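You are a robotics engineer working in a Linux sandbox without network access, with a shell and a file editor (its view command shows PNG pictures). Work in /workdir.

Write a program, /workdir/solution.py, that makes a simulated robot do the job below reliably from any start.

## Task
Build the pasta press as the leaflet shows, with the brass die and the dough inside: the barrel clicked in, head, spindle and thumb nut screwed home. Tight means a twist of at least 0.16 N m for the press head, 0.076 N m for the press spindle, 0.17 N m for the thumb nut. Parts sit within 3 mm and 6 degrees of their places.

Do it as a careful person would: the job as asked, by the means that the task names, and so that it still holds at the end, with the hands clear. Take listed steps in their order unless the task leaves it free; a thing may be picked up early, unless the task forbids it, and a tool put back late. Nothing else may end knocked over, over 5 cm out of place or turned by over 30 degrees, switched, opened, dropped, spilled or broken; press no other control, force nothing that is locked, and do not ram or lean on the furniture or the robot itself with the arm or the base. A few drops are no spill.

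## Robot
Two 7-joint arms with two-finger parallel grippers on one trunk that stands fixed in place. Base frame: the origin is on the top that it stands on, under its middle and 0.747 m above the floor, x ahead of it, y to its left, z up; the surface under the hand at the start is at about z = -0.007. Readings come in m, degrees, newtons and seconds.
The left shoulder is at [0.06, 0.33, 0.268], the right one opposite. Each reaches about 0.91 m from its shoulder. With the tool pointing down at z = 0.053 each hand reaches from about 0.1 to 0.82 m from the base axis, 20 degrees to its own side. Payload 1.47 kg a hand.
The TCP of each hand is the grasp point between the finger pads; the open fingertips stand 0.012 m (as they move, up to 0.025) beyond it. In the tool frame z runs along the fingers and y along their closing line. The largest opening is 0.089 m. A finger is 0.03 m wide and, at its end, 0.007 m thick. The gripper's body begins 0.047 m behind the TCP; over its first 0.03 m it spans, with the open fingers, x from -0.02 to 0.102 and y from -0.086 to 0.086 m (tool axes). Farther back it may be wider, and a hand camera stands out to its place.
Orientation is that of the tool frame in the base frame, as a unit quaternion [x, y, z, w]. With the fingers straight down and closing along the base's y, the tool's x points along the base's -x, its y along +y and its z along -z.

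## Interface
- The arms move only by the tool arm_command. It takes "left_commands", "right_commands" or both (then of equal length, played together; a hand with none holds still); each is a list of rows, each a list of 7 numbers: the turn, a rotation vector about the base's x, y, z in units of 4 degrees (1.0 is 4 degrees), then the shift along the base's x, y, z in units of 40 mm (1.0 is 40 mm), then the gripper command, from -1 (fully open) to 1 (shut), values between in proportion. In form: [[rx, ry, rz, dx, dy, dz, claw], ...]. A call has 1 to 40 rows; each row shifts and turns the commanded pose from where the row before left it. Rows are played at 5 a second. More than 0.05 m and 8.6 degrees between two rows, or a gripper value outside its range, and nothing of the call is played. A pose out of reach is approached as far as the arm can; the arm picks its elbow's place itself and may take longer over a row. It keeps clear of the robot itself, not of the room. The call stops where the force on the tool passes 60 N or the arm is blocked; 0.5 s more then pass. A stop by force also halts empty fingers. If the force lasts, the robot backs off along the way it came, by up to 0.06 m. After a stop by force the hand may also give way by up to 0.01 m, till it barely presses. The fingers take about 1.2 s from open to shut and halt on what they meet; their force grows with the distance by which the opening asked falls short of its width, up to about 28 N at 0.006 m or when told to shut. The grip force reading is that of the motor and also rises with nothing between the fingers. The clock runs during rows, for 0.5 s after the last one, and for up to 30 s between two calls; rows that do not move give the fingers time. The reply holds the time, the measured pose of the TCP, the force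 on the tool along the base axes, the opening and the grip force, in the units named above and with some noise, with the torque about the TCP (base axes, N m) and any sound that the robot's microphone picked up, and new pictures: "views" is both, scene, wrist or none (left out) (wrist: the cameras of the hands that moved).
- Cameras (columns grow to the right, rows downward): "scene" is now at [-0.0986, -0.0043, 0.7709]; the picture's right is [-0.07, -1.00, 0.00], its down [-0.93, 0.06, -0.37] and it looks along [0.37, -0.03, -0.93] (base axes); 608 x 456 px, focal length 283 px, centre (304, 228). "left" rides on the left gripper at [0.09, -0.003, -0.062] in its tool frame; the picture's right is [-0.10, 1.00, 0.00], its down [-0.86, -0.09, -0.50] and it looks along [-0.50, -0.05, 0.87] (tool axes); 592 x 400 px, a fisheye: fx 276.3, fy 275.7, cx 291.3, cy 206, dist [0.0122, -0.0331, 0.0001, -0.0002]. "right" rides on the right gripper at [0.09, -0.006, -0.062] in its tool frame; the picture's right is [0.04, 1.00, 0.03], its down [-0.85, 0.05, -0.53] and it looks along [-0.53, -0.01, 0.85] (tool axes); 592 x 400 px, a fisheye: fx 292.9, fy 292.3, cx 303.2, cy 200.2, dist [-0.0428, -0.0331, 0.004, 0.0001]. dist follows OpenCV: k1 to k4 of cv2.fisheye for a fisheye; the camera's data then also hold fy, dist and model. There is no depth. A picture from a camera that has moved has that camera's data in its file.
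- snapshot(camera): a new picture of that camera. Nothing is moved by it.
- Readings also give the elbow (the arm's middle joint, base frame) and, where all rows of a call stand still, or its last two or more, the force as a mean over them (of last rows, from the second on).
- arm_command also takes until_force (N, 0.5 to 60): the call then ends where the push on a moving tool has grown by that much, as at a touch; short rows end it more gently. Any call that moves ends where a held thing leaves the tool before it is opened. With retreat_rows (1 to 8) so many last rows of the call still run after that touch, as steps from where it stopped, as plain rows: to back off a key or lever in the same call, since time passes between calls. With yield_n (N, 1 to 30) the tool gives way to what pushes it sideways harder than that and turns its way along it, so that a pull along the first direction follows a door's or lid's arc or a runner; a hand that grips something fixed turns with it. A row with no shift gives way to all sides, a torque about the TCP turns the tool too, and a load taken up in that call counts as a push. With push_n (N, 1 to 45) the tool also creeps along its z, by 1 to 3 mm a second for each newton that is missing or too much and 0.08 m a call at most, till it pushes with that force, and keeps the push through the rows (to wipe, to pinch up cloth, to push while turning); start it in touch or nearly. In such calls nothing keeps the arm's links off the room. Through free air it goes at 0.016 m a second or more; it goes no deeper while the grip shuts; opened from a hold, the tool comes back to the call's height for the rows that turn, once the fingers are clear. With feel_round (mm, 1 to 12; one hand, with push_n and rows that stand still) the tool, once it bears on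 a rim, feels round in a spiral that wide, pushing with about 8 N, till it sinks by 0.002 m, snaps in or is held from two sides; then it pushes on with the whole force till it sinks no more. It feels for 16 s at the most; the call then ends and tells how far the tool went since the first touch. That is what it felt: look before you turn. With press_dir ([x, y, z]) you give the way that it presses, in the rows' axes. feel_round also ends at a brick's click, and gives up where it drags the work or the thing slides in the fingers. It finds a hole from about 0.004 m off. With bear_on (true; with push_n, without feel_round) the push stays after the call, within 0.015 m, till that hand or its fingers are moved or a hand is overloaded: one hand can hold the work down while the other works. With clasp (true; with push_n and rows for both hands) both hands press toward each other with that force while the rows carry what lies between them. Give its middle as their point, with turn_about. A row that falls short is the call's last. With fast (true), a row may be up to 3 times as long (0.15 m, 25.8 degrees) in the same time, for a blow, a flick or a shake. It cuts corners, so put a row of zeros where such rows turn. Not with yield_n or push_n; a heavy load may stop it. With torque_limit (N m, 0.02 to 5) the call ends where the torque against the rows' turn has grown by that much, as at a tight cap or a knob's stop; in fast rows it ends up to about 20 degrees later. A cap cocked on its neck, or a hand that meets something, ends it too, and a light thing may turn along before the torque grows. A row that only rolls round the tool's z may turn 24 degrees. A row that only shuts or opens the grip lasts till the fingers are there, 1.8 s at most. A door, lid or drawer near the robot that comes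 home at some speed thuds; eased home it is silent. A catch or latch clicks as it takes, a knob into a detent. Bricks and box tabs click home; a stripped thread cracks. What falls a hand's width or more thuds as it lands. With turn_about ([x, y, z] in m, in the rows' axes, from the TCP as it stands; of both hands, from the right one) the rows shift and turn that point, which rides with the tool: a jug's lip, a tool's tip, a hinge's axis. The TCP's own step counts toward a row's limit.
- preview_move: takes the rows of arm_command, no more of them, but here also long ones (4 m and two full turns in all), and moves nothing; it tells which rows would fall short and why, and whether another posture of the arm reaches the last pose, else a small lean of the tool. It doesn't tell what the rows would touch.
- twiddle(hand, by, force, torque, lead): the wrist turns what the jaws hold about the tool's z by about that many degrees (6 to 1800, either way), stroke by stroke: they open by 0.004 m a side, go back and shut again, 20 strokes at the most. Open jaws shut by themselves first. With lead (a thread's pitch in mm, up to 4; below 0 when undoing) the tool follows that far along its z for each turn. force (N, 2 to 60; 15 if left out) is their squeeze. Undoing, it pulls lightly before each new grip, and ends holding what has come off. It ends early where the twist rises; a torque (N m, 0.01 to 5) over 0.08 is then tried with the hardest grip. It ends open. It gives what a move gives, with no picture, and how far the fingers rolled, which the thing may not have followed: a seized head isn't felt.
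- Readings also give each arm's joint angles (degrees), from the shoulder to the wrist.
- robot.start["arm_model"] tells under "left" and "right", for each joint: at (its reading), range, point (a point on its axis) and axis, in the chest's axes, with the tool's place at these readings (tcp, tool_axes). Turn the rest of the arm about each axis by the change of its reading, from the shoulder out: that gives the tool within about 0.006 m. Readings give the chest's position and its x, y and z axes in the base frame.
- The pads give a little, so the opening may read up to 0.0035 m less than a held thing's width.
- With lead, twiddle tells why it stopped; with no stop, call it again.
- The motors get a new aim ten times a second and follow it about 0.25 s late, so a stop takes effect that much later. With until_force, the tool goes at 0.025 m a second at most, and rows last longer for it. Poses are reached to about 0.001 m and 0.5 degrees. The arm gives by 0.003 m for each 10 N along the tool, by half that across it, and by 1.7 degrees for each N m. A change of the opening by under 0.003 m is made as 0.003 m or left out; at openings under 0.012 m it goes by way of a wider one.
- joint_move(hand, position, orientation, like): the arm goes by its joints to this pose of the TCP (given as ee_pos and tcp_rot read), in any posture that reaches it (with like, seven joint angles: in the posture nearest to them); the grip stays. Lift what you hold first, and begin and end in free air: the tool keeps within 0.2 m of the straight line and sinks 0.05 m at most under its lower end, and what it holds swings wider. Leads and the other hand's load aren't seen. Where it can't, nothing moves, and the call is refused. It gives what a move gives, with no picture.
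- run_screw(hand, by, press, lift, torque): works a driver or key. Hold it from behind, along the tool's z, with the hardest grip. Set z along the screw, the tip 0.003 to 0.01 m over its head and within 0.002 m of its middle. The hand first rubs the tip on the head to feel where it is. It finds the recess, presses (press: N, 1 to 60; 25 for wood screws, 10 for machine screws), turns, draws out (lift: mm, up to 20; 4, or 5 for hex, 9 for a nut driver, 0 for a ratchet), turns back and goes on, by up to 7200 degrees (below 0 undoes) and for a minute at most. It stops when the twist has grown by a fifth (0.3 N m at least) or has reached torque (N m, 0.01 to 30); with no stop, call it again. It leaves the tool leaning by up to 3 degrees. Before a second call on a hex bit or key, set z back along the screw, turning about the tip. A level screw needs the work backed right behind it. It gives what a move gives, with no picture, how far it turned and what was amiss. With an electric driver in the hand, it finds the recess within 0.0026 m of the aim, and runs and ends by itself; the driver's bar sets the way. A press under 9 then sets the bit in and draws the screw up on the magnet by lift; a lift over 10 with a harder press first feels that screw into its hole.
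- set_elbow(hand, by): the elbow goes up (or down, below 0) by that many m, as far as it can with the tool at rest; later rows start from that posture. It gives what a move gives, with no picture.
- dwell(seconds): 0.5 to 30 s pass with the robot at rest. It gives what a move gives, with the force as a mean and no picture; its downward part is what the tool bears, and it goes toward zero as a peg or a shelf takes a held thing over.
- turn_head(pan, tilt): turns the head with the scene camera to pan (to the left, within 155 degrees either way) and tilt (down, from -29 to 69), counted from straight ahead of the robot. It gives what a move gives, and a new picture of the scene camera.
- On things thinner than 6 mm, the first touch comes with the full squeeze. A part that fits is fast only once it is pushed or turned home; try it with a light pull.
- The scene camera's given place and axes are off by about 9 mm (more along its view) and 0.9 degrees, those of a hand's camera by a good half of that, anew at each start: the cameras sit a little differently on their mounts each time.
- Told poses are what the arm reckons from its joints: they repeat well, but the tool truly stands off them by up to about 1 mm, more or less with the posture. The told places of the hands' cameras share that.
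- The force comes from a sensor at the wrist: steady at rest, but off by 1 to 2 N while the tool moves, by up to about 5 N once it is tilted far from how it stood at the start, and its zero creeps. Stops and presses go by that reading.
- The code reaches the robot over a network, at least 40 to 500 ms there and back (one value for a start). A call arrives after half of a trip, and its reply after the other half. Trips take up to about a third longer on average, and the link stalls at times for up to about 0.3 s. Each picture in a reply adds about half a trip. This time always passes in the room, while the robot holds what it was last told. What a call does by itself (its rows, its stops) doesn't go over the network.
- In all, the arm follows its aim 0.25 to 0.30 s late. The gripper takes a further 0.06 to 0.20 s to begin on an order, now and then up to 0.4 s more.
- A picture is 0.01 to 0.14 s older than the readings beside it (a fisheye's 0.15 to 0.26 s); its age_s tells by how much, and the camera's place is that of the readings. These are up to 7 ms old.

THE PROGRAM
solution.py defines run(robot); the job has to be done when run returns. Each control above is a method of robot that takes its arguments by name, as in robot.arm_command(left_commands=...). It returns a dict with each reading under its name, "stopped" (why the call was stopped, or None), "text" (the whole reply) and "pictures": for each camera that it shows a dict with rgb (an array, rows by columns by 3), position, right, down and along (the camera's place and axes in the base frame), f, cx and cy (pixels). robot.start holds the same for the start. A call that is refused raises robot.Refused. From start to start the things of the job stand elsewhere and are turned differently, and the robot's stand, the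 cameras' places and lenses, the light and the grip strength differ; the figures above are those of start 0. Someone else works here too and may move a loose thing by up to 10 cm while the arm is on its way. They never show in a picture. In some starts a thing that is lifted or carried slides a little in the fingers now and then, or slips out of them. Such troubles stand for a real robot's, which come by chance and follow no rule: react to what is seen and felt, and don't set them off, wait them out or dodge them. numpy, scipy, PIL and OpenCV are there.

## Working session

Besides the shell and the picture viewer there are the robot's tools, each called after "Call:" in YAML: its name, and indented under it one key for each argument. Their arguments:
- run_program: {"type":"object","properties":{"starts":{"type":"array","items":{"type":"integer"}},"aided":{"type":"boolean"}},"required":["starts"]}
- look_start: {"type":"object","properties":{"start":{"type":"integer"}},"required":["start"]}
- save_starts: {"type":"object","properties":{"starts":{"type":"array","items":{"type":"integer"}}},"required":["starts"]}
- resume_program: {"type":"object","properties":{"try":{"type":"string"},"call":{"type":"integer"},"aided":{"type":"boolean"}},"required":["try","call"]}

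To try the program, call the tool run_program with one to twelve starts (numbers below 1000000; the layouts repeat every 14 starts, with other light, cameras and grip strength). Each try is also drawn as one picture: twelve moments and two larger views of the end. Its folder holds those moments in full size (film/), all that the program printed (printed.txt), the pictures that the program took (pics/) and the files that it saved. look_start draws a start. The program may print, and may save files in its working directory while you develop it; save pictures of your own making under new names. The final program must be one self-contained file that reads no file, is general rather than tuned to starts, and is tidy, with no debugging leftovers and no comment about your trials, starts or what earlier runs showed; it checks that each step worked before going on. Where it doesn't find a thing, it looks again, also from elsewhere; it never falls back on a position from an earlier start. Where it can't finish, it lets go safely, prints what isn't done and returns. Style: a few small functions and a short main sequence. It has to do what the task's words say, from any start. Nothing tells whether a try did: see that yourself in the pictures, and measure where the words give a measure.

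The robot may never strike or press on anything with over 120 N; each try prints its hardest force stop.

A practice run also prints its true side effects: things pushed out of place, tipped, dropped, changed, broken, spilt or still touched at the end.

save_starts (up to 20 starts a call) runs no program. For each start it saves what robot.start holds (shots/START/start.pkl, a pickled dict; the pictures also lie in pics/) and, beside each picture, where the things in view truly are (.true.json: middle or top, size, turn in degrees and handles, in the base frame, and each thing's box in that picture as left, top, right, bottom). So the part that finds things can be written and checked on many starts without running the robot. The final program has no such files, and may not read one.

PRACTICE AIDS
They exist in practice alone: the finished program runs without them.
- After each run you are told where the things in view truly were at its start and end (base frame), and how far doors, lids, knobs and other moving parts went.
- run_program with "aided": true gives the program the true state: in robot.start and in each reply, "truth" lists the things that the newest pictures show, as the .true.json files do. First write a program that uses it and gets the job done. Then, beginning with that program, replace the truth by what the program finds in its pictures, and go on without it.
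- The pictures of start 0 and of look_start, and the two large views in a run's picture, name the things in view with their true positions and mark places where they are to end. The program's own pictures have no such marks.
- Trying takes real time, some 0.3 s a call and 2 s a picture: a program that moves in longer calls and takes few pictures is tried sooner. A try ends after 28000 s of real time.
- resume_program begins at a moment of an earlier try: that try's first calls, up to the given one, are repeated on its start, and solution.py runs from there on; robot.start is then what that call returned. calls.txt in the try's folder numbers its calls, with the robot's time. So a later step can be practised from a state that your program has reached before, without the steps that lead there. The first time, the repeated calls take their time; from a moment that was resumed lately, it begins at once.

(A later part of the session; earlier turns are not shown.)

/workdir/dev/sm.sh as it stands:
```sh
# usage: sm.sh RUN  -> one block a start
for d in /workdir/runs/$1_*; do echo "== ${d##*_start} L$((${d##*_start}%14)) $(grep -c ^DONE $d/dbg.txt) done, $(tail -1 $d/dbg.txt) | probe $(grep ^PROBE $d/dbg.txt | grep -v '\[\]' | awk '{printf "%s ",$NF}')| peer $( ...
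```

Call:
run_program:
  starts: [112,126,127,113,100,115,104,125,150,145,109,120]
  aided: true

```text
start 112: the program ran to its end; ended at 1890 s after 903 calls; force stops 0; side effects: none; picture: runs/035_start112/film.png
truly, at the start (base frame, m): brass die middle [0.109, 0.192, 0.002], turned -119.0 degrees; pasta dough middle [0.329, 0.203, 0.011], turned -66.0 degrees; press piston middle [0.27, 0.114, 0.004], turned -62.0 degrees; press crank middle [0.053, -0.2, 0.017], turned -90.0 degrees; press barrel middle [0.322, 0.007, 0.039], turned -89.0 degrees; press head middle [0.159, -0.15, 0.008], turned -77.0 degrees; press spindle middle [0.285, -0.176, 0.052], turned -122.0 degrees; thumb nut middle [0.188, -0.299, 0.001], turned -53.0 degrees; pasta press leaflet middle [0.5, -0.026, 0.125], turned -97.0 degrees; spindle block middle [0.285, -0.176, 0.01], turned -122.0 degrees; dowel middle [0.295, 0.411, 0.016], turned 178.0 degrees
truly, at the end (base frame, m): pasta dough middle [0.207, -0.03, 0.12], turned -72.0 degrees; press piston middle [0.216, 0.153, 0.012], turned 90.0 degrees; press crank middle [0.053, -0.2, 0.017], turned -90.0 degrees; press barrel middle [0.205, -0.031, 0.126], turned -92.0 degrees; press head middle [0.159, -0.15, 0.008], turned -77.0 degrees; press spindle middle [0.285, -0.176, 0.052], turned -122.0 degrees; thumb nut middle [0.188, -0.299, 0.001], turned -53.0 degrees; mill paddle middle [0.265, -0.468, 0.041], turned -62.0 degrees; spindle block middle [0.285, -0.176, 0.01], turned -122.0 degrees; steel die middle [0.1, 0.102, 0.002], turned -72.0 degrees; pasta press leaflet middle [0.5, -0.026, 0.125], turned -97.0 degrees; sieve disk middle [0.125, -0.479, 0.005], turned -92.0 degrees
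dough: the fingers did not take it
piston: it has to be set down and taken anew
piston: it has to be set down and taken anew
piston: it has to be set down and taken anew
piston: it has to be set down and taken anew
piston: it has to be set down and taken anew
piston: it has to be set down and taken anew
piston: it has to be set down and taken anew
piston: it has to be set down and taken anew
piston: it has to be set down and taken anew
Stopped, as the piston could not be fitted. Not fitted: piston, head, spindle, crank, thumb nut

start 126: the program ran to its end; ended at 1491 s after 695 calls; force stops 0; side effects: none; picture: runs/035_start126/film.png
truly, at the start (base frame, m): brass die middle [0.109, 0.192, 0.002], turned -119.0 degrees; pasta dough middle [0.329, 0.203, 0.011], turned -66.0 degrees; press piston middle [0.27, 0.114, 0.004], turned -62.0 degrees; press crank middle [0.053, -0.2, 0.017], turned -90.0 degrees; press barrel middle [0.322, 0.007, 0.039], turned -89.0 degrees; press head middle [0.159, -0.15, 0.008], turned -77.0 degrees; press spindle middle [0.285, -0.176, 0.052], turned -122.0 degrees; thumb nut middle [0.188, -0.299, 0.001], turned -53.0 degrees; pasta press leaflet middle [0.5, -0.026, 0.125], turned -97.0 degrees; spindle block middle [0.285, -0.176, 0.01], turned -122.0 degrees; dowel middle [0.295, 0.411, 0.016], turned 178.0 degrees; dowel middle [0.248, 0.413, 0.016], turned 178.0 degrees; dowel middle [0.199, 0.414, 0.016], turned -2.0 degrees; steel die middle [0.1, 0.102, 0.002], turned -72.0 degrees; dowel rest middle [0.223, 0.413, 0.004], turned -92.0 degrees; mill paddle middle [0.265, -0.468, 0.041], turned -62.0 degrees
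truly, at the end (base frame, m): brass die middle [0.215, 0.151, 0.013], turned -90.0 degrees; pasta dough middle [0.329, 0.203, 0.011], turned -66.0 degrees; press piston middle [0.27, 0.114, 0.004], turned -62.0 degrees; press crank middle [0.053, -0.2, 0.017], turned -90.0 degrees; press barrel middle [0.205, -0.031, 0.126], turned -92.0 degrees; press head middle [0.159, -0.15, 0.008], turned -77.0 degrees; press spindle middle [0.285, -0.176, 0.052], turned -122.0 degrees; thumb nut middle [0.188, -0.299, 0.001], turned -53.0 degrees; mill paddle middle [0.265, -0.468, 0.041], turned -62.0 degrees; spindle block middle [0.285, -0.176, 0.01], turned -122.0 degrees; steel die middle [0.1, 0.102, 0.002], turned -72.0 degrees; pasta press leaflet middle [0.5, -0.026, 0.125], turned -97.0 degrees; sieve disk middle [0.125, -0.479, 0.005], turned -92.0 degrees
brass die: it has to be set down and taken anew
brass die: it has to be set down and taken anew
brass die: it has to be set down and taken anew
brass die: it has to be set down and taken anew
brass die: it has to be set down and taken anew
brass die: it has to be set down and taken anew
brass die: it slipped out of the fingers
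brass die: it has to be set down and taken anew
brass die: it has to be set down and taken anew
Stopped, as the brass die could not be fitted. Not fitted: brass die, dough, piston, head, spindle, crank, thumb nut

start 127: the program ran to its end; ended at 1918 s after 703 calls; force stops 0; side effects: none; picture: runs/035_start127/film.png
truly, at the start (base frame, m): brass die middle [0.426, 0.126, -0.001], turned 68.0 degrees; pasta dough middle [0.296, 0.342, 0.008], turned 45.0 degrees; press piston middle [0.431, 0.247, 0.001], turned 20.0 degrees; press crank middle [0.71, 0.399, 0.013], turned 25.0 degrees; press barrel middle [0.404, 0.327, 0.032], turned 70.0 degrees; press head middle [0.638, 0.262, 0.005], turned 68.0 degrees; press spindle middle [0.6, 0.458, 0.044], turned 17.0 degrees; thumb nut middle [0.511, 0.496, -0.001], turned 38.0 degrees; pasta press leaflet middle [0.379, 0.604, 0.121], turned 42.0 degrees
truly, at the end (base frame, m): press crank middle [0.533, 0.333, 0.233], turned -28.0 degrees; press barrel middle [0.501, 0.35, 0.11], turned 42.0 degrees; press head middle [0.501, 0.35, 0.15], turned -6.0 degrees; press spindle middle [0.501, 0.35, 0.188], turned 65.0 degrees; thumb nut middle [0.501, 0.35, 0.23], turned 68.0 degrees; rack head middle [0.226, -0.149, 0.003], turned 133.0 degrees; spindle block middle [0.6, 0.458, 0.007], turned 17.0 degrees; pasta press leaflet middle [0.379, 0.604, 0.121], turned 42.0 degrees; steel die middle [0.48, 0.18, -0.001], turned 63.0 degrees
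The pasta press is built.

start 113: the program ran to its end; ended at 2145 s after 832 calls; force stops 0; side effects: none; picture: runs/035_start113/film.png
truly, at the start (base frame, m): brass die middle [0.426, 0.126, -0.001], turned 68.0 degrees; pasta dough middle [0.296, 0.342, 0.008], turned 45.0 degrees; press piston middle [0.431, 0.247, 0.001], turned 20.0 degrees; press crank middle [0.71, 0.399, 0.013], turned 25.0 degrees; press barrel middle [0.404, 0.327, 0.032], turned 70.0 degrees; press head middle [0.638, 0.262, 0.005], turned 68.0 degrees; press spindle middle [0.6, 0.458, 0.044], turned 17.0 degrees; thumb nut middle [0.511, 0.496, -0.001], turned 38.0 degrees; pasta press leaflet middle [0.379, 0.604, 0.121], turned 42.0 degrees; spindle block middle [0.6, 0.458, 0.007], turned 17.0 degrees; rack head middle [0.226, -0.149, 0.003], turned 133.0 degrees; steel die middle [0.48, 0.18, -0.001], turned 63.0 degrees
truly, at the end (base frame, m): press crank middle [0.499, 0.385, 0.233], turned 93.0 degrees; press barrel middle [0.501, 0.35, 0.11], turned 43.0 degrees; press head middle [0.501, 0.35, 0.15], turned -97.0 degrees; press spindle middle [0.501, 0.35, 0.188], turned -85.0 degrees; thumb nut middle [0.501, 0.35, 0.23], turned 37.0 degrees; rack head middle [0.226, -0.149, 0.003], turned 133.0 degrees; spindle block middle [0.6, 0.458, 0.007], turned 17.0 degrees; pasta press leaflet middle [0.379, 0.604, 0.121], turned 42.0 degrees; steel die middle [0.48, 0.18, -0.001], turned 63.0 degrees
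brass die: it has to be set down and taken anew
brass die: it has to be set down and taken anew
crank: it is not where it was
The pasta press is built.

start 100: the program ran to its end; ended at 1157 s after 524 calls; force stops 0; side effects: none; picture: runs/035_start100/film.png
truly, at the start (base frame, m): brass die middle [0.084, 0.201, 0.0], turned -66.0 degrees; pasta dough middle [0.272, 0.149, 0.01], turned -81.0 degrees; press piston middle [0.2, 0.201, 0.002], turned -96.0 degrees; press crank middle [0.057, -0.145, 0.016], turned -97.0 degrees; press barrel middle [0.24, 0.072, 0.037], turned -75.0 degrees; press head middle [0.14, -0.166, 0.007], turned -97.0 degrees; press spindle middle [0.271, -0.179, 0.05], turned -83.0 degrees; thumb nut middle [0.13, -0.268, 0.0], turned -107.0 degrees; dowel middle [0.299, 0.414, 0.013], turned -4.0 degrees; dowel middle [0.255, 0.417, 0.013], turned -4.0 degrees; pasta press leaflet middle [0.486, -0.022, 0.12], turned -101.0 degrees; dowel middle [0.21, 0.42, 0.013], turned -4.0 degrees; dowel rest middle [0.233, 0.418, 0.002], turned -94.0 degrees; dowel middle [0.165, 0.422, 0.013], turned -4.0 degrees; spindle block middle [0.271, -0.179, 0.009], turned -83.0 degrees; drying rack leaflet middle [0.536, 0.694, 0.12], turned -94.0 degrees
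truly, at the end (base frame, m): brass die middle [0.092, 0.155, 0.011], turned 135.0 degrees; pasta dough middle [0.272, 0.149, 0.01], turned -81.0 degrees; press piston middle [0.2, 0.201, 0.002], turned -96.0 degrees; press crank middle [0.057, -0.145, 0.016], turned -97.0 degrees; press barrel middle [0.198, -0.026, 0.124], turned 87.0 degrees; press head middle [0.14, -0.166, 0.007], turned -97.0 degrees; press spindle middle [0.271, -0.179, 0.05], turned -83.0 degrees; thumb nut middle [0.13, -0.268, 0.0], turned -107.0 degrees; mill paddle middle [0.241, -0.464, 0.04], turned -64.0 degrees; spindle block middle [0.271, -0.179, 0.009], turned -83.0 degrees; steel die middle [0.098, 0.111, 0.0], turned -74.0 degrees; pasta press leaflet middle [0.486, -0.022, 0.12], turned -101.0 degrees; sieve disk middle [0.101, -0.47, 0.004], turned -94.0 degrees
brass die: no hand gets there
brass die: no hand gets there
brass die: no hand gets there
brass die: no hand gets there
brass die: no hand gets there
brass die: no hand gets there
Stopped, as the brass die could not be fitted. Not fitted: brass die, dough, piston, head, spindle, crank, thumb nut

start 115: the program ran to its end; ended at 1557 s after 706 calls; force stops 0; side effects: none; picture: runs/035_start115/film.png
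truly, at the start (base frame, m): brass die middle [0.112, 0.221, 0.008], turned -66.0 degrees; pasta dough middle [0.348, 0.178, 0.017], turned -124.0 degrees; press piston middle [0.188, 0.217, 0.01], turned -115.0 degrees; press crank middle [0.049, -0.202, 0.022], turned -73.0 degrees; press barrel middle [0.213, 0.089, 0.042], turned -38.0 degrees; press head middle [0.144, -0.17, 0.014], turned -82.0 degrees; press spindle middle [0.253, -0.141, 0.055], turned -105.0 degrees; thumb nut middle [0.225, -0.271, 0.007], turned -66.0 degrees; pasta press leaflet middle [0.431, -0.152, 0.125], turned -88.0 degrees; dowel middle [0.29, 0.421, 0.023], turned 177.0 degrees; dowel middle [0.242, 0.424, 0.023], turned 177.0 degrees; dowel middle [0.193, 0.426, 0.023], turned 177.0 degrees; dowel rest middle [0.216, 0.425, 0.011], turned -93.0 degrees; mill paddle middle [0.233, -0.457, 0.045], turned -63.0 degrees; dowel middle [0.141, 0.429, 0.023], turned -3.0 degrees; spindle block middle [0.253, -0.141, 0.016], turned -105.0 degrees
truly, at the end (base frame, m): brass die middle [0.148, 0.103, 0.017], turned -46.0 degrees; pasta dough middle [0.348, 0.178, 0.017], turned -124.0 degrees; press piston middle [0.188, 0.217, 0.01], turned -115.0 degrees; press crank middle [0.049, -0.202, 0.022], turned -73.0 degrees; press barrel middle [0.187, -0.019, 0.124], turned -93.0 degrees; press head middle [0.144, -0.17, 0.014], turned -82.0 degrees; press spindle middle [0.253, -0.141, 0.055], turned -105.0 degrees; thumb nut middle [0.225, -0.271, 0.007], turned -66.0 degrees; pasta press leaflet middle [0.431, -0.152, 0.125], turned -88.0 degrees; mill paddle middle [0.233, -0.457, 0.045], turned -63.0 degrees; spindle block middle [0.253, -0.141, 0.016], turned -105.0 degrees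; steel die middle [0.084, 0.117, 0.008], turned -73.0 degrees; sieve disk middle [0.092, -0.465, 0.012], turned -93.0 degrees
brass die: it has to be set down and taken anew
brass die: it has to be set down and taken anew
brass die: it has to be set down and taken anew
brass die: it has to be set down and taken anew
brass die: it has to be set down and taken anew
brass die: it has to be set down and taken anew
brass die: it has to be set down and taken anew
brass die: it has to be set down and taken anew
brass die: it has to be set down and taken anew
Stopped, as the brass die could not be fitted. Not fitted: brass die, dough, piston, head, spindle, crank, thumb nut

start 104: the program ran to its end; ended at 864 s after 354 calls; force stops 0; side effects: none; picture: runs/035_start104/film.png
truly, at the start (base frame, m): brass die middle [0.037, -0.125, -0.001], turned -64.0 degrees; pasta dough middle [0.227, -0.145, 0.008], turned -83.0 degrees; press piston middle [0.124, -0.107, 0.001], turned -115.0 degrees; press crank middle [0.105, -0.57, 0.014], turned -64.0 degrees; press barrel middle [0.169, -0.229, 0.035], turned -57.0 degrees; press head middle [0.164, -0.456, 0.005], turned -107.0 degrees; press spindle middle [0.258, -0.459, 0.048], turned -103.0 degrees; thumb nut middle [0.283, -0.559, -0.002], turned -79.0 degrees; sieve disk middle [0.178, -0.81, 0.002], turned -84.0 degrees; pasta press leaflet middle [0.466, -0.331, 0.12], turned -94.0 degrees; mill paddle middle [0.316, -0.78, 0.037], turned -54.0 degrees; cross bar middle [0.082, -0.982, 0.0], turned 6.0 degrees; dowel middle [0.222, 0.095, 0.013], turned 6.0 degrees; dowel middle [0.174, 0.09, 0.013], turned 6.0 degrees; blue crock middle [0.279, -0.99, 0.038], turned -84.0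 degrees
truly, at the end (base frame, m): brass die middle [0.037, -0.125, -0.001], turned -64.0 degrees; pasta dough middle [0.227, -0.145, 0.008], turned -83.0 degrees; press piston middle [0.124, -0.107, 0.001], turned -115.0 degrees; press crank middle [0.105, -0.57, 0.014], turned -64.0 degrees; press barrel middle [0.287, -0.531, 0.023], turned -29.0 degrees; press head middle [0.164, -0.456, 0.005], turned -107.0 degrees; press spindle middle [0.258, -0.459, 0.048], turned -103.0 degrees; thumb nut middle [0.282, -0.557, 0.0], turned -81.0 degrees; drying rack leaflet middle [0.4, 0.413, 0.12], turned -84.0 degrees; dowel middle [0.222, 0.095, 0.013], turned 6.0 degrees; spindle block middle [0.258, -0.459, 0.007], turned -103.0 degrees; rack knob middle [0.07, 0.234, 0.01], turned -84.0 degrees; pasta press leaflet middle [0.466, -0.331, 0.12], turned -94.0 degrees; dowel middle [0.174, 0.09, 0.013], turned 6.0 degrees; steel die middle [0.073, -0.239, -0.001], turned -64.0 degrees
barrel: the fingers did not take it
barrel: the fingers did not take it
barrel: the fingers did not take it
Stopped, as the barrel could not be fitted. Not fitted: barrel, brass die, dough, piston, head, spindle, crank, thumb nut

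start 125: the program ran to its end; ended at 3038 s after 1288 calls; force stops 1, the hardest at 72 N; side effects: pp dough broken; pp crank is still touched; picture: runs/035_start125/film.png
truly, at the start (base frame, m): brass die middle [0.177, -0.073, -0.001], turned -77.0 degrees; pasta dough middle [0.258, -0.152, 0.008], turned -80.0 degrees; press piston middle [0.091, -0.159, 0.001], turned -66.0 degrees; press crank middle [0.054, -0.484, 0.014], turned -89.0 degrees; press barrel middle [0.227, -0.243, 0.034], turned -55.0 degrees; press head middle [0.187, -0.507, 0.005], turned -62.0 degrees; press spindle middle [0.285, -0.456, 0.047], turned -107.0 degrees; thumb nut middle [0.156, -0.607, -0.001], turned -75.0 degrees; sieve disk middle [0.182, -0.81, 0.002], turned -84.0 degrees; dowel middle [0.225, 0.094, 0.012], turned 6.0 degrees; mill paddle middle [0.319, -0.781, 0.04], turned -54.0 degrees; dowel middle [0.182, 0.09, 0.012], turned 6.0 degrees; cross bar middle [0.084, -0.981, 0.0], turned 6.0 degrees
truly, at the end (base frame, m): brass die middle [0.204, -0.355, 0.087], turned 168.0 degrees; pasta dough middle [0.204, -0.357, 0.112], turned 138.0 degrees; press crank middle [0.168, -0.346, 0.25], turned 165.0 degrees; press barrel middle [0.204, -0.355, 0.118], turned -84.0 degrees; press head middle [0.204, -0.355, 0.161], turned -100.0 degrees; press spindle middle [0.204, -0.356, 0.201], turned -15.0 degrees; thumb nut middle [0.204, -0.356, 0.246], turned 127.0 degrees; drying rack leaflet middle [0.413, 0.411, 0.135], turned -84.0 degrees; spindle block middle [0.285, -0.456, 0.007], turned -107.0 degrees; steel die middle [0.081, -0.238, -0.001], turned -64.0 degrees; dowel middle [0.225, 0.094, 0.012], turned 6.0 degrees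; rack knob middle [0.081, 0.235, 0.008], turned -84.0 degrees; dowel middle [0.182, 0.09, 0.012], turned 6.0 degrees; pasta press leaflet middle [0.536, -0.375, 0.135], turned -87.0 degrees
crank: it has to be set down and taken anew
thumb nut: it did not go in
thumb nut: it did not screw home
thumb nut: it did not screw home
thumb nut: the right arm fell short
Stopped, as the thumb nut could not be fitted. Not fitted: thumb nut

start 150: the program ran to its end; ended at 2119 s after 780 calls; force stops 0; side effects: none; picture: runs/035_start150/film.png
truly, at the start (base frame, m): brass die middle [0.494, 0.088, 0.001], turned 40.0 degrees; pasta dough middle [0.348, 0.266, 0.011], turned 32.0 degrees; press piston middle [0.427, 0.154, 0.003], turned 15.0 degrees; press crank middle [0.757, 0.372, 0.017], turned 44.0 degrees; press barrel middle [0.425, 0.308, 0.038], turned 55.0 degrees; press head middle [0.626, 0.29, 0.007], turned 6.0 degrees; press spindle middle [0.629, 0.437, 0.052], turned 73.0 degrees; thumb nut middle [0.666, 0.517, 0.0], turned 14.0 degrees; pasta press leaflet middle [0.394, 0.597, 0.12], turned 62.0 degrees; rack head middle [0.262, -0.148, 0.005], turned 134.0 degrees
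truly, at the end (base frame, m): press crank middle [0.53, 0.396, 0.267], turned 83.0 degrees; press barrel middle [0.526, 0.356, 0.127], turned 44.0 degrees; press head middle [0.526, 0.356, 0.173], turned 150.0 degrees; press spindle middle [0.526, 0.356, 0.215], turned 176.0 degrees; thumb nut middle [0.526, 0.356, 0.264], turned 87.0 degrees; rack head middle [0.262, -0.148, 0.005], turned 134.0 degrees; spindle block middle [0.629, 0.437, 0.01], turned 73.0 degrees; pasta press leaflet middle [0.394, 0.597, 0.12], turned 62.0 degrees; steel die middle [0.508, 0.187, 0.001], turned 64.0 degrees; rack knob middle [0.136, -0.104, 0.011], turned 44.0 degrees
brass die: the hand met something on its way down
The pasta press is built.

start 145: the program ran to its end; ended at 2669 s after 1086 calls; force stops 0; side effects: none; picture: runs/035_start145/film.png
truly, at the start (base frame, m): brass die middle [0.465, 0.124, -0.001], turned 56.0 degrees; pasta dough middle [0.229, 0.347, 0.008], turned 25.0 degrees; press piston middle [0.334, 0.263, 0.001], turned 33.0 degrees; press crank middle [0.624, 0.312, 0.014], turned 82.0 degrees; press barrel middle [0.369, 0.428, 0.035], turned 64.0 degrees; press head middle [0.593, 0.473, 0.005], turned 47.0 degrees; press spindle middle [0.556, 0.563, 0.048], turned 40.0 degrees; thumb nut middle [0.64, 0.589, -0.002], turned 52.0 degrees; pasta press leaflet middle [0.294, 0.642, 0.127], turned 47.0 degrees; spindle block middle [0.556, 0.563, 0.007], turned 40.0 degrees; steel die middle [0.486, 0.223, -0.001], turned 68.0 degrees
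truly, at the end (base frame, m): press crank middle [0.284, 0.301, 0.042], turned -47.0 degrees; press barrel middle [0.492, 0.392, 0.121], turned 47.0 degrees; press head middle [0.492, 0.392, 0.166], turned -20.0 degrees; press spindle middle [0.492, 0.392, 0.207], turned -147.0 degrees; thumb nut middle [0.64, 0.589, -0.002], turned 52.0 degrees; rack head middle [0.263, -0.128, 0.003], turned 138.0 degrees; spindle block middle [0.556, 0.563, 0.007], turned 40.0 degrees; steel die middle [0.486, 0.223, -0.001], turned 68.0 degrees
brass die: it has to be set down and taken anew
crank: it did not go in
crank: it is not where it was
crank: it is not seen in its place
crank: it is not seen in its place
Stopped, as the crank could not be fitted. Not fitted: crank, thumb nut

start 109: the program ran to its end; ended at 1066 s after 550 calls; force stops 0; side effects: none; picture: runs/035_start109/film.png
truly, at the start (base frame, m): brass die middle [0.023, 0.209, 0.003], turned -121.0 degrees; pasta dough middle [0.206, 0.1, 0.012], turned -114.0 degrees; press piston middle [0.256, 0.238, 0.005], turned -71.0 degrees; press crank middle [0.071, -0.135, 0.018], turned -88.0 degrees; press barrel middle [0.322, 0.034, 0.038], turned -24.0 degrees; press head middle [0.135, -0.008, 0.009], turned -85.0 degrees; press spindle middle [0.185, -0.147, 0.05], turned -62.0 degrees; thumb nut middle [0.326, -0.18, 0.003], turned -111.0 degrees; pasta press leaflet middle [0.476, 0.08, 0.125], turned -88.0 degrees; dowel middle [0.259, 0.445, 0.017], turned -177.0 degrees; dowel middle [0.213, 0.442, 0.017], turned -177.0 degrees; dowel middle [0.165, 0.44, 0.017], turned 3.0 degrees; dowel rest middle [0.189, 0.441, 0.006], turned -87.0 degrees
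truly, at the end (base frame, m): pasta dough middle [0.206, -0.004, 0.114], turned 122.0 degrees; press piston middle [0.17, 0.181, 0.013], turned 89.0 degrees; press crank middle [0.071, -0.135, 0.018], turned -88.0 degrees; press barrel middle [0.207, -0.004, 0.12], turned 92.0 degrees; press head middle [0.135, -0.008, 0.009], turned -85.0 degrees; press spindle middle [0.185, -0.147, 0.05], turned -62.0 degrees; thumb nut middle [0.326, -0.18, 0.003], turned -111.0 degrees; steel die middle [0.091, 0.118, 0.003], turned -67.0 degrees; dowel middle [0.121, 0.437, 0.017], turned -177.0 degrees; dowel middle [0.165, 0.44, 0.017], turned 3.0 degrees; dowel middle [0.213, 0.442, 0.017], turned -177.0 degrees; dowel rest middle [0.189, 0.441, 0.006], turned -87.0 degrees; mill paddle middle [0.3, -0.435, 0.044], turned -57.0 degrees; dowel middle [0.259, 0.445, 0.017], turned -177.0 degrees; spindle block middle [0.185, -0.147, 0.011], turned -62.0 degrees; pasta press leaflet middle [0.476, 0.08, 0.125], turned -88.0 degrees
piston: no hand gets there
piston: no hand gets there
piston: no hand gets there
Stopped, as the piston could not be fitted. Not fitted: piston, head, spindle, crank, thumb nut

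start 120: the program ran to its end; ended at 1828 s after 754 calls; force stops 0; side effects: none; picture: runs/035_start120/film.png
truly, at the start (base frame, m): brass die middle [0.032, 0.186, 0.003], turned -112.0 degrees; pasta dough middle [0.378, 0.098, 0.012], turned -89.0 degrees; press piston middle [0.1, 0.208, 0.005], turned -108.0 degrees; press crank middle [0.06, -0.117, 0.018], turned -70.0 degrees; press barrel middle [0.206, 0.084, 0.039], turned -74.0 degrees; press head middle [0.141, -0.179, 0.009], turned -108.0 degrees; press spindle middle [0.318, -0.166, 0.052], turned -109.0 degrees; thumb nut middle [0.229, -0.271, 0.002], turned -110.0 degrees; pasta press leaflet middle [0.513, 0.024, 0.127], turned -97.0 degrees; dowel middle [0.316, 0.392, 0.016], turned 173.0 degrees; dowel middle [0.271, 0.397, 0.016], turned 173.0 degrees; spindle block middle [0.318, -0.166, 0.011], turned -109.0 degrees; dowel middle [0.226, 0.402, 0.016], turned 173.0 degrees; dowel rest middle [0.247, 0.4, 0.005], turned -97.0 degrees; dowel middle [0.181, 0.407, 0.016], turned 173.0 degrees; steel die middle [0.097, 0.1, 0.003], turned -77.0 degrees
truly, at the end (base frame, m): press crank middle [0.148, -0.189, 0.007], turned 37.0 degrees; press barrel middle [0.191, -0.042, 0.125], turned 83.0 degrees; press head middle [0.191, -0.042, 0.169], turned 128.0 degrees; press spindle middle [0.191, -0.042, 0.21], turned -131.0 degrees; thumb nut middle [0.229, -0.271, 0.002], turned -110.0 degrees; dowel middle [0.316, 0.392, 0.016], turned 173.0 degrees; dowel middle [0.271, 0.397, 0.016], turned 173.0 degrees; dowel middle [0.226, 0.402, 0.016], turned 173.0 degrees; dowel rest middle [0.247, 0.4, 0.005], turned -97.0 degrees; spindle block middle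 [0.318, -0.166, 0.011], turned -109.0 degrees; pasta press leaflet middle [0.513, 0.024, 0.127], turned -97.0 degrees
barrel: it slipped out of the fingers
crank: it slipped out of the fingers
crank: it has to be set down and taken anew
Stopped, as the crank could not be fitted. Not fitted: crank, thumb nut
```

```bash
cd /workdir && W=130 sh dev/sm.sh 035 IDENT
```

```text
== 100 L2 1 done, real 2416 cpu 415 | probe | peer 0.01 | | rubs 0
PRINT topple failed brass die the left arm fell short
PRINT brass die: no hand gets there call 258
IDENT brass die 0.63 (98.2 159.7 11.4 h-134.8 t89.6) TRUE 92 155 z-13..35 yaw 135 tilt 90
PRINT brass die: no hand gets there call 310
IDENT brass die 0.66 (98.2 160.0 11.4 h-134.4 t89.4) TRUE 92 155 z-13..35 yaw 135 tilt 90
PRINT brass die: no hand gets there call 363
IDENT brass die 0.62 (98.1 159.9 11.4 h-134.3 t89.3) TRUE 92 155 z-13..35 yaw 135 tilt 90
PRINT brass die: no hand gets there call 415
IDENT brass die 0.63 (98.2 159.8 11.4 h-134.3 t88.8) TRUE 92 155 z-13..35 yaw 135 tilt 90
PRINT brass die: no hand gets there call 468
IDENT brass die 0.65 (98.1 159.9 11.4 h-134.7 t89.7) TRUE 92 155 z-13..35 yaw 135 tilt 90
PRINT brass die: no hand gets there call 521
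PRINT Stopped, as the brass die could not be fitted. Not fitted: brass die, dough, piston, head, spindle, crank, thumb nut call 52
== 104 L6 0 done, real 4318 cpu 1312 | probe | peer | | rubs 0
PRINT toppled barrel (316.3 -522.6 13.1 h134.3 t-86.0) 98
PRINT barrel: the fingers did not take it call 181
PRINT barrel: the fingers did not take it call 265
PRINT barrel: the fingers did not take it call 351
PRINT Stopped, as the barrel could not be fitted. Not fitted: barrel, brass die, dough, piston, head, spindle, crank, thumb nut ca
== 109 L11 3 done, real 2689 cpu 446 | probe -0.1 -0.2 | peer 0.00 0.32 0.15 | | rubs 1
PRINT toppled barrel (67.5 153.5 17.4 h-90.7 t-86.0) 179
IDENT barrel 0.50 (67.0 164.5 17.1 h81.9 t89.3) TRUE 108 159 z-15..50 yaw 83 tilt 90
PRINT toppled piston (184.7 180.0 13.4 h90.7 t86.0) 374
PRINT piston: no hand gets there call 423
PRINT piston: no hand gets there call 481
PRINT piston: no hand gets there call 539
PRINT Stopped, as the piston could not be fitted. Not fitted: piston, head, spindle, crank, thumb nut call 548
== 112 L0 3 done, real 3695 cpu 634 | probe -0.1 0.0 | peer 0.07 0.48 0.20 | | rubs 1
PRINT toppled barrel (153.4 189.6 20.7 h-141.9 t-86.0) 167
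IDENT barrel 0.51 (141.9 174.4 16.2 h53.6 t89.5) TRUE 179 148 z-18..51 yaw 54 tilt 90
292 let_go/grip/rest l t634 (204.1 -27.7 175.4 h-71.7 t15.7) F 0.34 -0.01 0.21 w52.0 0.0 heard: thud
PRINT dough: the fingers did not take it call 317
IDENT dough 0.71 (328.7 203.1 -6.6 h-1.7 t0.0) TRUE 329 203 z-7..30 yaw -66 tilt 0
PRINT toppled piston (178.2 101.9 12.4 h-46.4 t-86.0) 435
IDENT piston 0.83 (191.5 119.9 12.5 h-132.2 t89.4) TRUE 184 113 z-7..32 yaw 134 tilt 90
PRINT piston: it has to be set down and taken anew call 495
IDENT piston 0.80 (226.1 155.2 12.4 h-179.7 t89.3) TRUE 216 155 z-9..35 yaw 90 tilt 90
PRINT piston: it has to be set down and taken anew call 545
IDENT piston 0.80 (226.3 153.4 12.4 h-178.1 t89.7) TRUE 216 153 z-10..35 yaw 90 tilt 90
PRINT piston: it has to be set down and taken anew call 591
IDENT piston 0.82 (225.7 153.0 12.4 h-6.0 t90.1) TRUE 215 153 z-10..35 yaw 90 tilt 90
PRINT piston: it has to be set down and taken anew call 637
IDENT piston 0.83 (225.0 152.8 12.4 h-179.9 t89.9) TRUE 215 153 z-10..35 yaw 90 tilt 90
PRINT piston: it has to be set down and taken anew call 687
IDENT piston 0.83 (225.5 152.8 12.4 h-179.2 t89.5) TRUE 215 153 z-10..35 yaw 90 tilt 90
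PRINT piston: it has to be set down and taken anew call 733
IDENT piston 0.84 (226.1 153.5 12.4 h179.8 t89.8) TRUE 216 153 z-10..35 yaw 90 tilt 90
PRINT piston: it has to be set down and taken anew call 781
IDENT piston 0.83 (226.6 153.2 12.4 h-175.4 t89.6) TRUE 216 153 z-10..35 yaw 90 tilt 90
PRINT piston: it has to be set down and taken anew call 829
IDENT piston 0.82 (226.1 153.8 12.4 h-15.4 t90.1) TRUE 216 154 z-10..35 yaw 90 tilt 90
PRINT piston: it has to be set down and taken anew call 875
IDENT piston 0.82 (225.9 153.2 12.4 h-178.8 t89.7) TRUE 216 153 z-10..35 yaw 90 tilt 90
PRINT Stopped, as the piston could not be fitted. Not fitted: piston, head, spindle, crank, thumb nut call 902
== 113 L1 8 done, real 4879 cpu 1184 | probe 0.3 -0.1 -0.1 -0.4 -0.5 -0.4 | peer 0.05 0.36 0.22 0.06 | 0.49 0.64 | rubs 1
PRINT toppled brass die (360.5 242.0 8.8 h-94.0 t86.0) 147
IDENT brass die 0.76 (363.8 224.3 8.9 h-97.8 t90.2) TRUE 364 232 z-13..30 yaw 179 tilt 90
PRINT brass die: it has to be set down and taken anew call 206
IDENT brass die 0.71 (418.5 124.8 8.9 h175.1 t90.3) TRUE 426 125 z-13..30 yaw -90 tilt 90
PRINT brass die: it has to be set down and taken anew call 250
IDENT brass die 0.74 (430.0 134.3 8.9 h-88.1 t89.2) TRUE 430 126 z-10..27 yaw 180 tilt 90
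PRINT topple failed dough it slipped out of the fingers
IDENT dough 0.60 (296.2 342.8 -7.9 h132.8 t0.0) TRUE 296 342 z-9..24 yaw 45 tilt 0
PRINT topple failed spindle no hand gets there
IDENT spindle 0.57 (360.8 234.9 -13.8 h-144.6 t0.0) TRUE 361 235 z-9..85 yaw -146 tilt 0
634 lower/creep/feel l t1533 (689.5 382.4 80.5 h25.7 t-33.6) F -0.6 0.3 -0.7 w34.5 0.1 the left wrist leant on something, up to 69
PRINT topple failed crank the hand met something on its way down
635 let_go/grip/rest l t1534 (688.6 383.0 79.8 h25.6 t-33.1) F -0.4 0.41 -0.77 w48.5 0.1 the left wrist leant on something, up to 
636 free_hand/let_go/move l t1536 (665.1 373.4 115.9 h25.7 t-33.1) F -0.62 0.24 -0.66 w48.5 0.1 the left wrist leant on something,
IDENT crank 0.68 (741.9 414.4 -7.8 h25.2 t0.0) TRUE 710 399 z-9..34 yaw 25 tilt 0
PRINT crank: it is not where it was call 692
IDENT crank 0.71 (822.0 447.1 -7.9 h25.0 t0.0) TRUE 789 432 z-9..34 yaw 25 tilt 0
PRINT The pasta press is built. call 830
== 115 L3 1 done, real 2296 cpu 262 | probe | peer 0.00 | | rubs 1
PRINT toppled brass die (142.1 97.7 17.3 h-52.0 t-86.0) 214
IDENT brass die 0.55 (155.2 110.7 17.4 h45.8 t91.1) TRUE 149 105 z-8..42 yaw 135 tilt 90
PRINT brass die: it has to be set down and taken anew call 275
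IDENT brass die 0.58 (153.6 109.1 17.4 h41.3 t90.3) TRUE 148 103 z-8..42 yaw -46 tilt 90
PRINT brass die: it has to be set down and taken anew call 327
IDENT brass die 0.56 (154.0 109.4 17.4 h46.5 t90.5) TRUE 148 104 z-8..42 yaw 134 tilt 90
PRINT brass die: it has to be set down and taken anew call 376
IDENT brass die 0.54 (154.3 109.2 17.4 h41.5 t90.8) TRUE 148 103 z-8..42 yaw -46 tilt 90
PRINT brass die: it has to be set down and taken anew call 425
IDENT brass die 0.55 (154.1 109.0 17.4 h46.6 t90.7) TRUE 148 103 z-8..42 yaw 135 tilt 90
PRINT brass die: it has to be set down and taken anew call 475
IDENT brass die 0.58 (153.9 109.1 17.4 h43.2 t90.2) TRUE 148 103 z-8..42 yaw -46 tilt 90
PRINT brass die: it has to be set down and taken anew call 523
IDENT brass die 0.57 (153.6 108.6 17.4 h41.5 t90.3) TRUE 148 103 z-8..42 yaw 134 tilt 90
PRINT brass die: it has to be set down and taken anew call 575
IDENT brass die 0.55 (153.8 108.6 17.4 h54.8 t90.0) TRUE 148 103 z-8..42 yaw -46 tilt 90
PRINT brass die: it has to be set down and taken anew call 624
IDENT brass die 0.59 (153.8 109.2 17.4 h47.4 t90.3) TRUE 148 103 z-8..42 yaw 134 tilt 90
PRINT brass die: it has to be set down and taken anew call 673
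IDENT brass die 0.56 (154.1 109.3 17.4 h47.8 t90.4) TRUE 148 103 z-8..42 yaw -46 tilt 90
PRINT Stopped, as the brass die could not be fitted. Not fitted: brass die, dough, piston, head, spindle, crank, thumb nut call 70
== 120 L8 6 done, real 4584 cpu 1106 | probe -0.2 0.4 20.7 0.2 0.5 | peer -0.04 0.38 0.17 0.01 | 0.52 | rubs 0
PRINT topple failed barrel no hand gets there
IDENT barrel 0.65 (206.7 141.4 -5.1 h80.2 t0.0) TRUE 206 142 z-6..83 yaw -100 tilt 0
200 convey/hop/move l t454 (209.7 53.6 210.0 h-48.3 t-0.2) F -0.7 -0.1 0.3 w8.8 1.4 heard: thud stopped in row 7 (left hand): the 
PRINT barrel: it slipped out of the fingers call 200
IDENT barrel 0.68 (209.0 54.2 -5.1 h86.7 t0.0) TRUE 209 54 z-6..83 yaw -93 tilt 0
   held brass die (190.9 -43.3 186.2 h53.2 t-0.8) TRUE 191 -42 z185..202 yaw -46 tilt 0 SLID [ 1.7 -0.1 -2.1] [ 0.5 -0.7  0.1] cal
PRINT toppled piston (198.6 133.7 13.7 h-48.3 t-86.0) 401
IDENT piston 0.83 (197.9 137.0 13.6 h-130.2 t90.3) TRUE 205 144 z-12..39 yaw 134 tilt 90
PRINT topple failed head no hand gets there
IDENT head 0.69 (152.1 -210.5 -5.7 h-6.5 t0.0) TRUE 152 -211 z-6..24 yaw -82 tilt 0
682 convey/hop/move r t1612 (73.8 -74.1 197.1 h-45.9 t0.9) F 0.21 -1.11 0.93 w0.0 22.3 heard: thud stopped in row 9 (right hand): 
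PRINT crank: it slipped out of the fingers call 682
683 let_go/grip/rest r t1614 (73.9 -74.2 197.1 h-45.9 t0.8) F 0.1 -0.65 0.47 w14.0 0.1 heard: thud
IDENT crank 0.50 (194.7 -189.5 7.5 h35.5 t-87.9) TRUE 151 -193 z-7..20 yaw 37 tilt 90
PRINT crank: it has to be set down and taken anew call 750
PRINT Stopped, as the crank could not be fitted. Not fitted: crank, thumb nut call 750
== 125 L13 7 done, real 5395 cpu 1046 | probe -0.2 -0.1 19.6 0.2 0.2 5.5 4.6 6.6 3.2 5.6 4.6 | peer 0.07 0.45 0.23 0.07 | 0.44 0.47 | rubs 12
PRINT toppled brass die (110.4 -559.3 9.0 h-43.5 t-86.0) 157
IDENT brass die 0.77 (113.3 -563.4 9.1 h-136.6 t89.9) TRUE 108 -569 z-14..33 yaw -44 tilt 90
   held brass die (202.0 -355.1 180.5 h155.7 t-4.1) TRUE 201 -355 z179..199 yaw 168 tilt 4 SLID [-1.  -0.2 -1.2] [0.1 4.1 0.1] cal
PRINT topple failed dough it slipped out of the fingers
IDENT dough 0.58 (257.2 -153.0 -8.8 h6.0 t0.0) TRUE 258 -152 z-9..26 yaw -80 tilt 0
PRINT toppled spindle (127.6 -24.4 -0.5 h-130.3 t86.0) 473
IDENT spindle 0.45 (126.7 -29.2 -2.8 h40.1 t84.8) TRUE 168 -65 z-21..27 yaw 50 tilt 84
PRINT topple failed crank it slipped out of the fingers
IDENT crank 0.45 (82.0 -517.7 3.4 h-96.3 t-89.8) TRUE 63 -478 z-10..16 yaw -97 tilt 90
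PRINT crank: it has to be set down and taken anew call 667
IDENT crank 0.72 (16.2 -524.2 -8.7 h-179.2 t0.0) TRUE 53 -523 z-9..37 yaw -179 tilt 0
748 convey/travel/swing r t1838 (227.7 -447.3 329.6 h-9.8 t0.4) F 0.1 0.9 0.4 w38.9 0.0 like -71 -35 0 129 0 86 22  the right uppe
   held thumb nut (203.4 -355.3 267.2 h65.8 t-1.0) TRUE 203 -356 z267..283 yaw -15 tilt 1 SLID [-0.2  0.1 -3.1] [0.8 0.5 0. ] call
PRINT thumb nut: it did not go in call 838
843 convey/hop/swing r t2018 (106.5 -564.9 293.5 h-89.7 t-0.5) F 0.2 -0.1 -0.3 w0.0 22.9 heard: thud, thud stops so far: 1 stopped
IDENT thumb nut 0.88 (99.1 -570.3 -8.8 h6.0 t0.0) TRUE 99 -570 z-9..6 yaw -91 tilt 0
1012 install/install/screw r t2418 (203.9 -355.4 247.6 h-53.4 t-0.7) F 0.5 -0.4 -0.1 w38.9 0.1 the right upper arm leant on someth
1030 install/install/screw r t2452 (203.5 -355.8 248.7 h-129.8 t-0.3) F -3.5 2.6 4.3 w25.7 28.3 the right upper arm leant on somet
PRINT thumb nut: it did not screw home call 1040
1127 install/install/screw r t2672 (204.0 -355.5 244.2 h-82.5 t-0.8) F 0.5 -2.2 0.0 w25.7 28.1 the right upper arm leant on someth
1128 let_go/grip/rest r t2673 (203.9 -355.3 244.3 h-82.5 t-0.7) F 0.28 -0.76 -0.12 w39.9 0.0 the right upper arm leant on somethin
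1129 screw/let_go/move r t2675 (203.7 -355.3 289.5 h-82.5 t-0.8) F 0.06 -0.56 -0.01 w39.9 0.0 the right upper arm leant on somethi
1130 travel/rise/move r t2676 (203.6 -354.6 319.6 h-82.5 t-0.8) F 0.19 -0.56 -0.03 w39.9 0.1 the right upper arm leant on somethin
1131 convey/travel/swing r t2678 (203.4 -355.7 319.8 h-10.0 t-0.3) F 0.2 -0.6 -0.2 w39.9 0.0 the right upper arm leant on somethin
1145 install/install/screw r t2707 (203.5 -355.5 248.1 h-136.2 t-0.3) F -2.7 -0.1 4.1 w26.4 27.4 the right upper arm leant on some
1164 install/install/screw r t2766 (203.8 -355.6 246.4 h-112.5 t0.6) F -5.3 0.5 6.9 w25.7 27.9 the right upper arm leant on someth
PRINT thumb nut: it did not screw home call 1174
1279 install/install/screw r t3024 (204.4 -355.8 244.0 h-115.2 t0.4) F 0.7 -2.0 -0.1 w25.7 28.0 the right upper arm leant on somet
1280 let_go/grip/rest r t3025 (204.4 -355.5 244.0 h-115.1 t0.4) F -1.39 -1.2 0.24 w39.9 0.1 the right upper arm leant on something
1281 screw/let_go/move r t3026 (199.0 -350.2 245.1 h-115.1 t-0.6) F -0.5 0.1 0.1 w39.9 0.1 the right upper arm leant on something,
PRINT thumb nut: the right arm fell short call 1281
1282 let_go/grip/rest r t3029 (199.2 -349.3 245.3 h-115.1 t-1.3) F 0.68 -0.83 -0.28 w54.1 0.0 the right upper arm leant on somethi
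1283 free_hand/let_go/move r t3031 (192.6 -344.3 277.0 h-115.0 t-0.6) F -0.3 0.2 -0.9 w54.1 0.1 the right upper arm leant on somet
1284 let_go/grip/rest r t3033 (192.7 -344.1 277.0 h-115.0 t-0.8) F 0.36 -0.67 -0.15 w68.0 0.1 the right upper arm leant on somethi
1285 free_hand/let_go/move r t3035 (192.4 -343.4 311.2 h-114.9 t-0.9) F 0.7 -0.8 -0.1 w68.0 0.2 the right upper arm leant on somet
1286 let_go/grip/rest r t3036 (192.5 -343.0 311.2 h-114.9 t0.8) F 0.46 -0.74 -0.09 w81.8 0.0 the right upper arm leant on somethin
1287 free_hand/let_go/move r t3037 (192.5 -342.8 311.2 h-114.9 t0.8) F 0.6 -0.9 0.0 w81.8 0.0 the right upper arm leant on somethi
PRINT Stopped, as the thumb nut could not be fitted. Not fitted: thumb nut call 1287
1288 withdraw/move r t3038 (192.8 -342.8 347.1 h-114.9 t-0.9) F 0.2 -0.7 0.0 w81.8 0.0 the right upper arm leant on something, up 
== 126 L0 1 done, real 2378 cpu 302 | probe | peer 0.01 | | rubs 0
PRINT toppled brass die (224.3 97.7 12.5 h87.7 t-86.0) 213
IDENT brass die 0.56 (206.8 96.7 12.7 h-174.8 t91.0) TRUE 215 97 z-14..39 yaw -90 tilt 90
PRINT brass die: it has to be set down and taken anew call 276
IDENT brass die 0.55 (205.2 152.0 12.6 h-175.2 t91.2) TRUE 214 153 z-14..39 yaw 91 tilt 90
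PRINT brass die: it has to be set down and taken anew call 323
IDENT brass die 0.56 (205.8 151.0 12.6 h179.0 t90.9) TRUE 214 151 z-14..39 yaw -91 tilt 90
PRINT brass die: it has to be set down and taken anew call 368
IDENT brass die 0.56 (206.2 151.0 12.6 h-176.4 t91.1) TRUE 215 151 z-14..39 yaw 89 tilt 90
PRINT brass die: it has to be set down and taken anew call 415
IDENT brass die 0.53 (205.6 151.2 12.6 h179.2 t92.0) TRUE 214 151 z-14..39 yaw -90 tilt 90
PRINT brass die: it has to be set down and taken anew call 463
IDENT brass die 0.55 (205.4 150.5 12.6 h179.0 t91.3) TRUE 214 151 z-14..39 yaw 89 tilt 90
PRINT brass die: it has to be set down and taken anew call 510
IDENT brass die 0.56 (205.7 151.3 12.6 h179.3 t91.3) TRUE 214 152 z-14..39 yaw -90 tilt 90
PRINT brass die: it slipped out of the fingers call 555
IDENT brass die 0.50 (207.3 152.1 12.6 h-179.9 t91.9) TRUE 216 153 z-14..39 yaw -89 tilt 90
PRINT brass die: it has to be set down and taken anew call 619
IDENT brass die 0.54 (205.8 150.6 12.6 h178.8 t90.8) TRUE 214 151 z-14..39 yaw 89 tilt 90
PRINT brass die: it has to be set down and taken anew call 664
IDENT brass die 0.54 (206.3 150.2 12.7 h179.9 t90.6) TRUE 215 151 z-14..39 yaw -90 tilt 90
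PRINT Stopped, as the brass die could not be fitted. Not fitted: brass die, dough, piston, head, spindle, crank, thumb nut call 69
== 127 L1 8 done, real 3830 cpu 635 | probe -0.5 0.7 16.6 0.0 -0.2 -0.3 | peer 0.05 0.42 0.20 0.02 | 0.50 0.64 | rubs 1
96 lower/creep/feel l t218 (380.1 339.2 139.7 h-20.4 t-32.0) F -0.4 0.2 0.4 w54.8 0.1 the left forearm leant on something, up to 5
PRINT topple failed barrel the hand met something on its way down
IDENT barrel 0.66 (403.4 326.8 -9.5 h-111.0 t0.0) TRUE 404 327 z-9..72 yaw 70 tilt 0
PRINT toppled piston (288.7 348.7 7.7 h-113.7 t86.0) 304
IDENT piston 0.83 (291.0 345.2 7.8 h-45.7 t89.3) TRUE 298 339 z-15..32 yaw -135 tilt 90
PRINT topple failed head no hand gets there
IDENT head 0.68 (360.2 233.8 -9.3 h132.5 t0.0) TRUE 360 234 z-9..18 yaw 130 tilt 0
PRINT topple failed thumb nut no hand gets there
IDENT thumb nut 0.84 (359.6 233.3 -9.3 h132.5 t0.0) TRUE 360 234 z-9..6 yaw 41 tilt 0
PRINT The pasta press is built. call 702
== 145 L5 6 done, real 5862 cpu 2023 | probe -0.2 -0.4 22.9 -0.2 -0.6 | peer 0.02 0.36 0.17 0.04 | 0.49 0.18 0.16 | rubs 5
PRINT toppled brass die (293.8 393.0 9.2 h-113.0 t86.0) 151
IDENT brass die 0.74 (308.1 382.2 9.4 h143.1 t89.9) TRUE 302 388 z-13..32 yaw -135 tilt 90
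PRINT brass die: it has to be set down and taken anew call 211
IDENT brass die 0.76 (471.6 130.6 9.3 h-138.8 t89.8) TRUE 466 125 z-13..31 yaw -45 tilt 90
PRINT toppled dough (287.2 399.6 8.3 h-133.5 t86.0) 309
IDENT dough 0.80 (289.3 398.4 8.7 h131.0 t91.7) TRUE 302 386 z-13..29 yaw 25 tilt 93
PRINT topple failed spindle no hand gets there
IDENT spindle 0.61 (332.8 260.9 -15.1 h172.1 t0.0) TRUE 333 261 z-9..93 yaw 85 tilt 0
PRINT toppled crank (276.3 309.1 2.4 h-44.0 t86.0) 645
IDENT crank 0.36 (272.4 312.4 3.4 h-87.8 t88.1) TRUE 289 297 z-13..96 yaw -45 tilt 82
   held crank (294.9 295.3 30.9 h-121.2 t89.8) TRUE 307 283 z12..120 yaw -39 tilt 82 SLID [ 0.1 -0.8  4.5] [-1.2 -1.7 -1.4] call 7
PRINT crank: it did not go in call 766
IDENT crank 0.34 (268.7 318.2 3.4 h-63.9 t88.2) TRUE 284 301 z-13..96 yaw -47 tilt 82
IDENT crank 0.37 (269.0 315.2 3.4 h-79.4 t87.0) TRUE 284 301 z-13..96 yaw -47 tilt 82
PRINT crank: it is not where it was call 862
IDENT crank 0.32 (268.7 318.1 3.4 h-37.5 t87.3) TRUE 284 301 z-13..96 yaw -47 tilt 82
PRINT crank: it is not seen in its place call 971
IDENT crank 0.31 (272.0 313.5 3.4 h-49.5 t88.9) TRUE 284 301 z-13..96 yaw -47 tilt 82
PRINT crank: it is not seen in its place call 1083
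PRINT Stopped, as the crank could not be fitted. Not fitted: crank, thumb nut call 1085
== 150 L10 8 done, real 3552 cpu 499 | probe 0.5 -0.1 20.3 1.3 1.6 1.6 | peer -0.05 0.33 0.18 0.00 | 0.48 0.61 | rubs 2
PRINT topple failed barrel no hand gets there
IDENT barrel 0.63 (426.5 234.0 -7.2 h-130.6 t0.0) TRUE 425 234 z-8..84 yaw 51 tilt 0
PRINT brass die: the hand met something on its way down call 175
IDENT brass die 0.63 (551.9 88.7 -7.1 h133.4 t0.0) TRUE 551 89 z-8..10 yaw 40 tilt 0
PRINT toppled piston (387.9 298.9 12.0 h-173.1 t86.0) 332
IDENT piston 0.83 (390.5 298.2 12.1 h91.3 t91.0) TRUE 389 288 z-14..37 yaw -180 tilt 90
PRINT toppled head (387.9 306.2 21.3 h-4.7 t86.0) 453
IDENT head 0.66 (388.1 306.8 21.3 h81.4 t90.3) TRUE 387 292 z-8..51 yaw -180 tilt 90
678 lower/creep/feel l t1752 (675.6 490.1 81.0 h74.7 t-32.8) F 1.85 -1.31 0.62 w40.9 0.0 the left wrist leant on something, up to 
PRINT topple failed thumb nut the hand met something on its way down
679 let_go/grip/rest l t1753 (676.2 489.7 81.5 h74.8 t-33.0) F 1.83 -1.24 0.69 w54.7 0.1 the left wrist leant on something, up to 
680 free_hand/let_go/move l t1755 (665.9 468.0 116.9 h74.7 t-32.8) F 1.73 -1.51 0.71 w54.7 0.0 the left wrist leant on something, 
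IDENT thumb nut 0.78 (667.0 517.0 -7.2 h133.4 t0.0) TRUE 666 517 z-8..8 yaw 14 tilt 0
PRINT The pasta press is built. call 779
```

```bash
cd /workdir
for d in runs/035_*; do echo -n "${d#runs/035_start} $(grep '^CAL' $d/dbg.txt | tail -1 | awk '{print $NF}') : "; awk '/^DONE brass/{f=1} /^DONE dough/{f=0} f' $d/dbg.txt | grep -E "take/grip|fetch/move|enter/feel|left the tool" | sed -E 's/^([0-9]+) .* w([0-9.]+) ([0-9.]+) q[-0-9 ]*(L[0-9]+)?/\1:\2,\3/; s/stopped.*left the tool.*/ LEFT/; s/stop.*//' | tr '\n' ' '; echo; done; grep -A3 -B2 "^317 " runs/035_start112/dbg.txt | cut -c1-220
```

```text
100 1.053 : 
104 1.036 : 
109 1.001 : 323:30.4,3.1 324:30.4,3.3 336:30.4,2.7 
112 1.062 : 317:28.4,0.0 380:32.0,3.1 381:32.0,3.1 397:32.0,2.6 
113 0.952 : 333:30.5,1.2 LEFT 394:27.5,3.0 395:27.5,2.8 409:27.5,3.1 
115 1.003 : 
120 1.043 : 345:32.0,2.7 346:32.0,2.7 362:32.0,2.3 
125 1.014 : 259:32.0,0.1 LEFT 319:29.7,1.8 320:29.7,2.1 332:29.7,1.4 
126 1.060 : 
127 0.952 : 247:29.2,2.6 248:29.2,2.2 263:29.2,3.0 
145 1.047 : 299:31.9,2.6 300:31.9,2.7 370:31.7,2.7 371:31.7,2.0 385:31.7,2.5 
150 1.075 : 278:33.1,2.3 279:33.1,2.6 294:33.1,2.5 
316 sight/look/rest l t676 (328.6 203.9 10.2 h-51.3 t-0.2) F 0.6 -0.16 0.34 w49.6 0.0 q 24 -7 1 164 0 23 -26 L53
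   sight dough (328.4 204.0 -6.7 h-1.6 t0.0) TRUE 329 203 z-7..30 yaw -66 tilt 0 like 0.79
317 take/grip/rest l t678 (328.5 203.7 11.0 h-51.3 t0.1) F 0.61 -0.14 0.81 w28.4 0.0 q 24 -7 1 164 0 23 -26 
   TROUBLE in fetch the fingers did not take it call 317 TRUE 329 203 z-7..30 yaw -66 tilt 0
PRINT dough: the fingers did not take it call 317
318 let_go/grip/rest l t680 (328.7 203.7 10.9 h-51.3 t-0.2) F 0.57 -0.08 0.38 w42.4 0.2 q 24 -7 1 164 0 23 -26 
```

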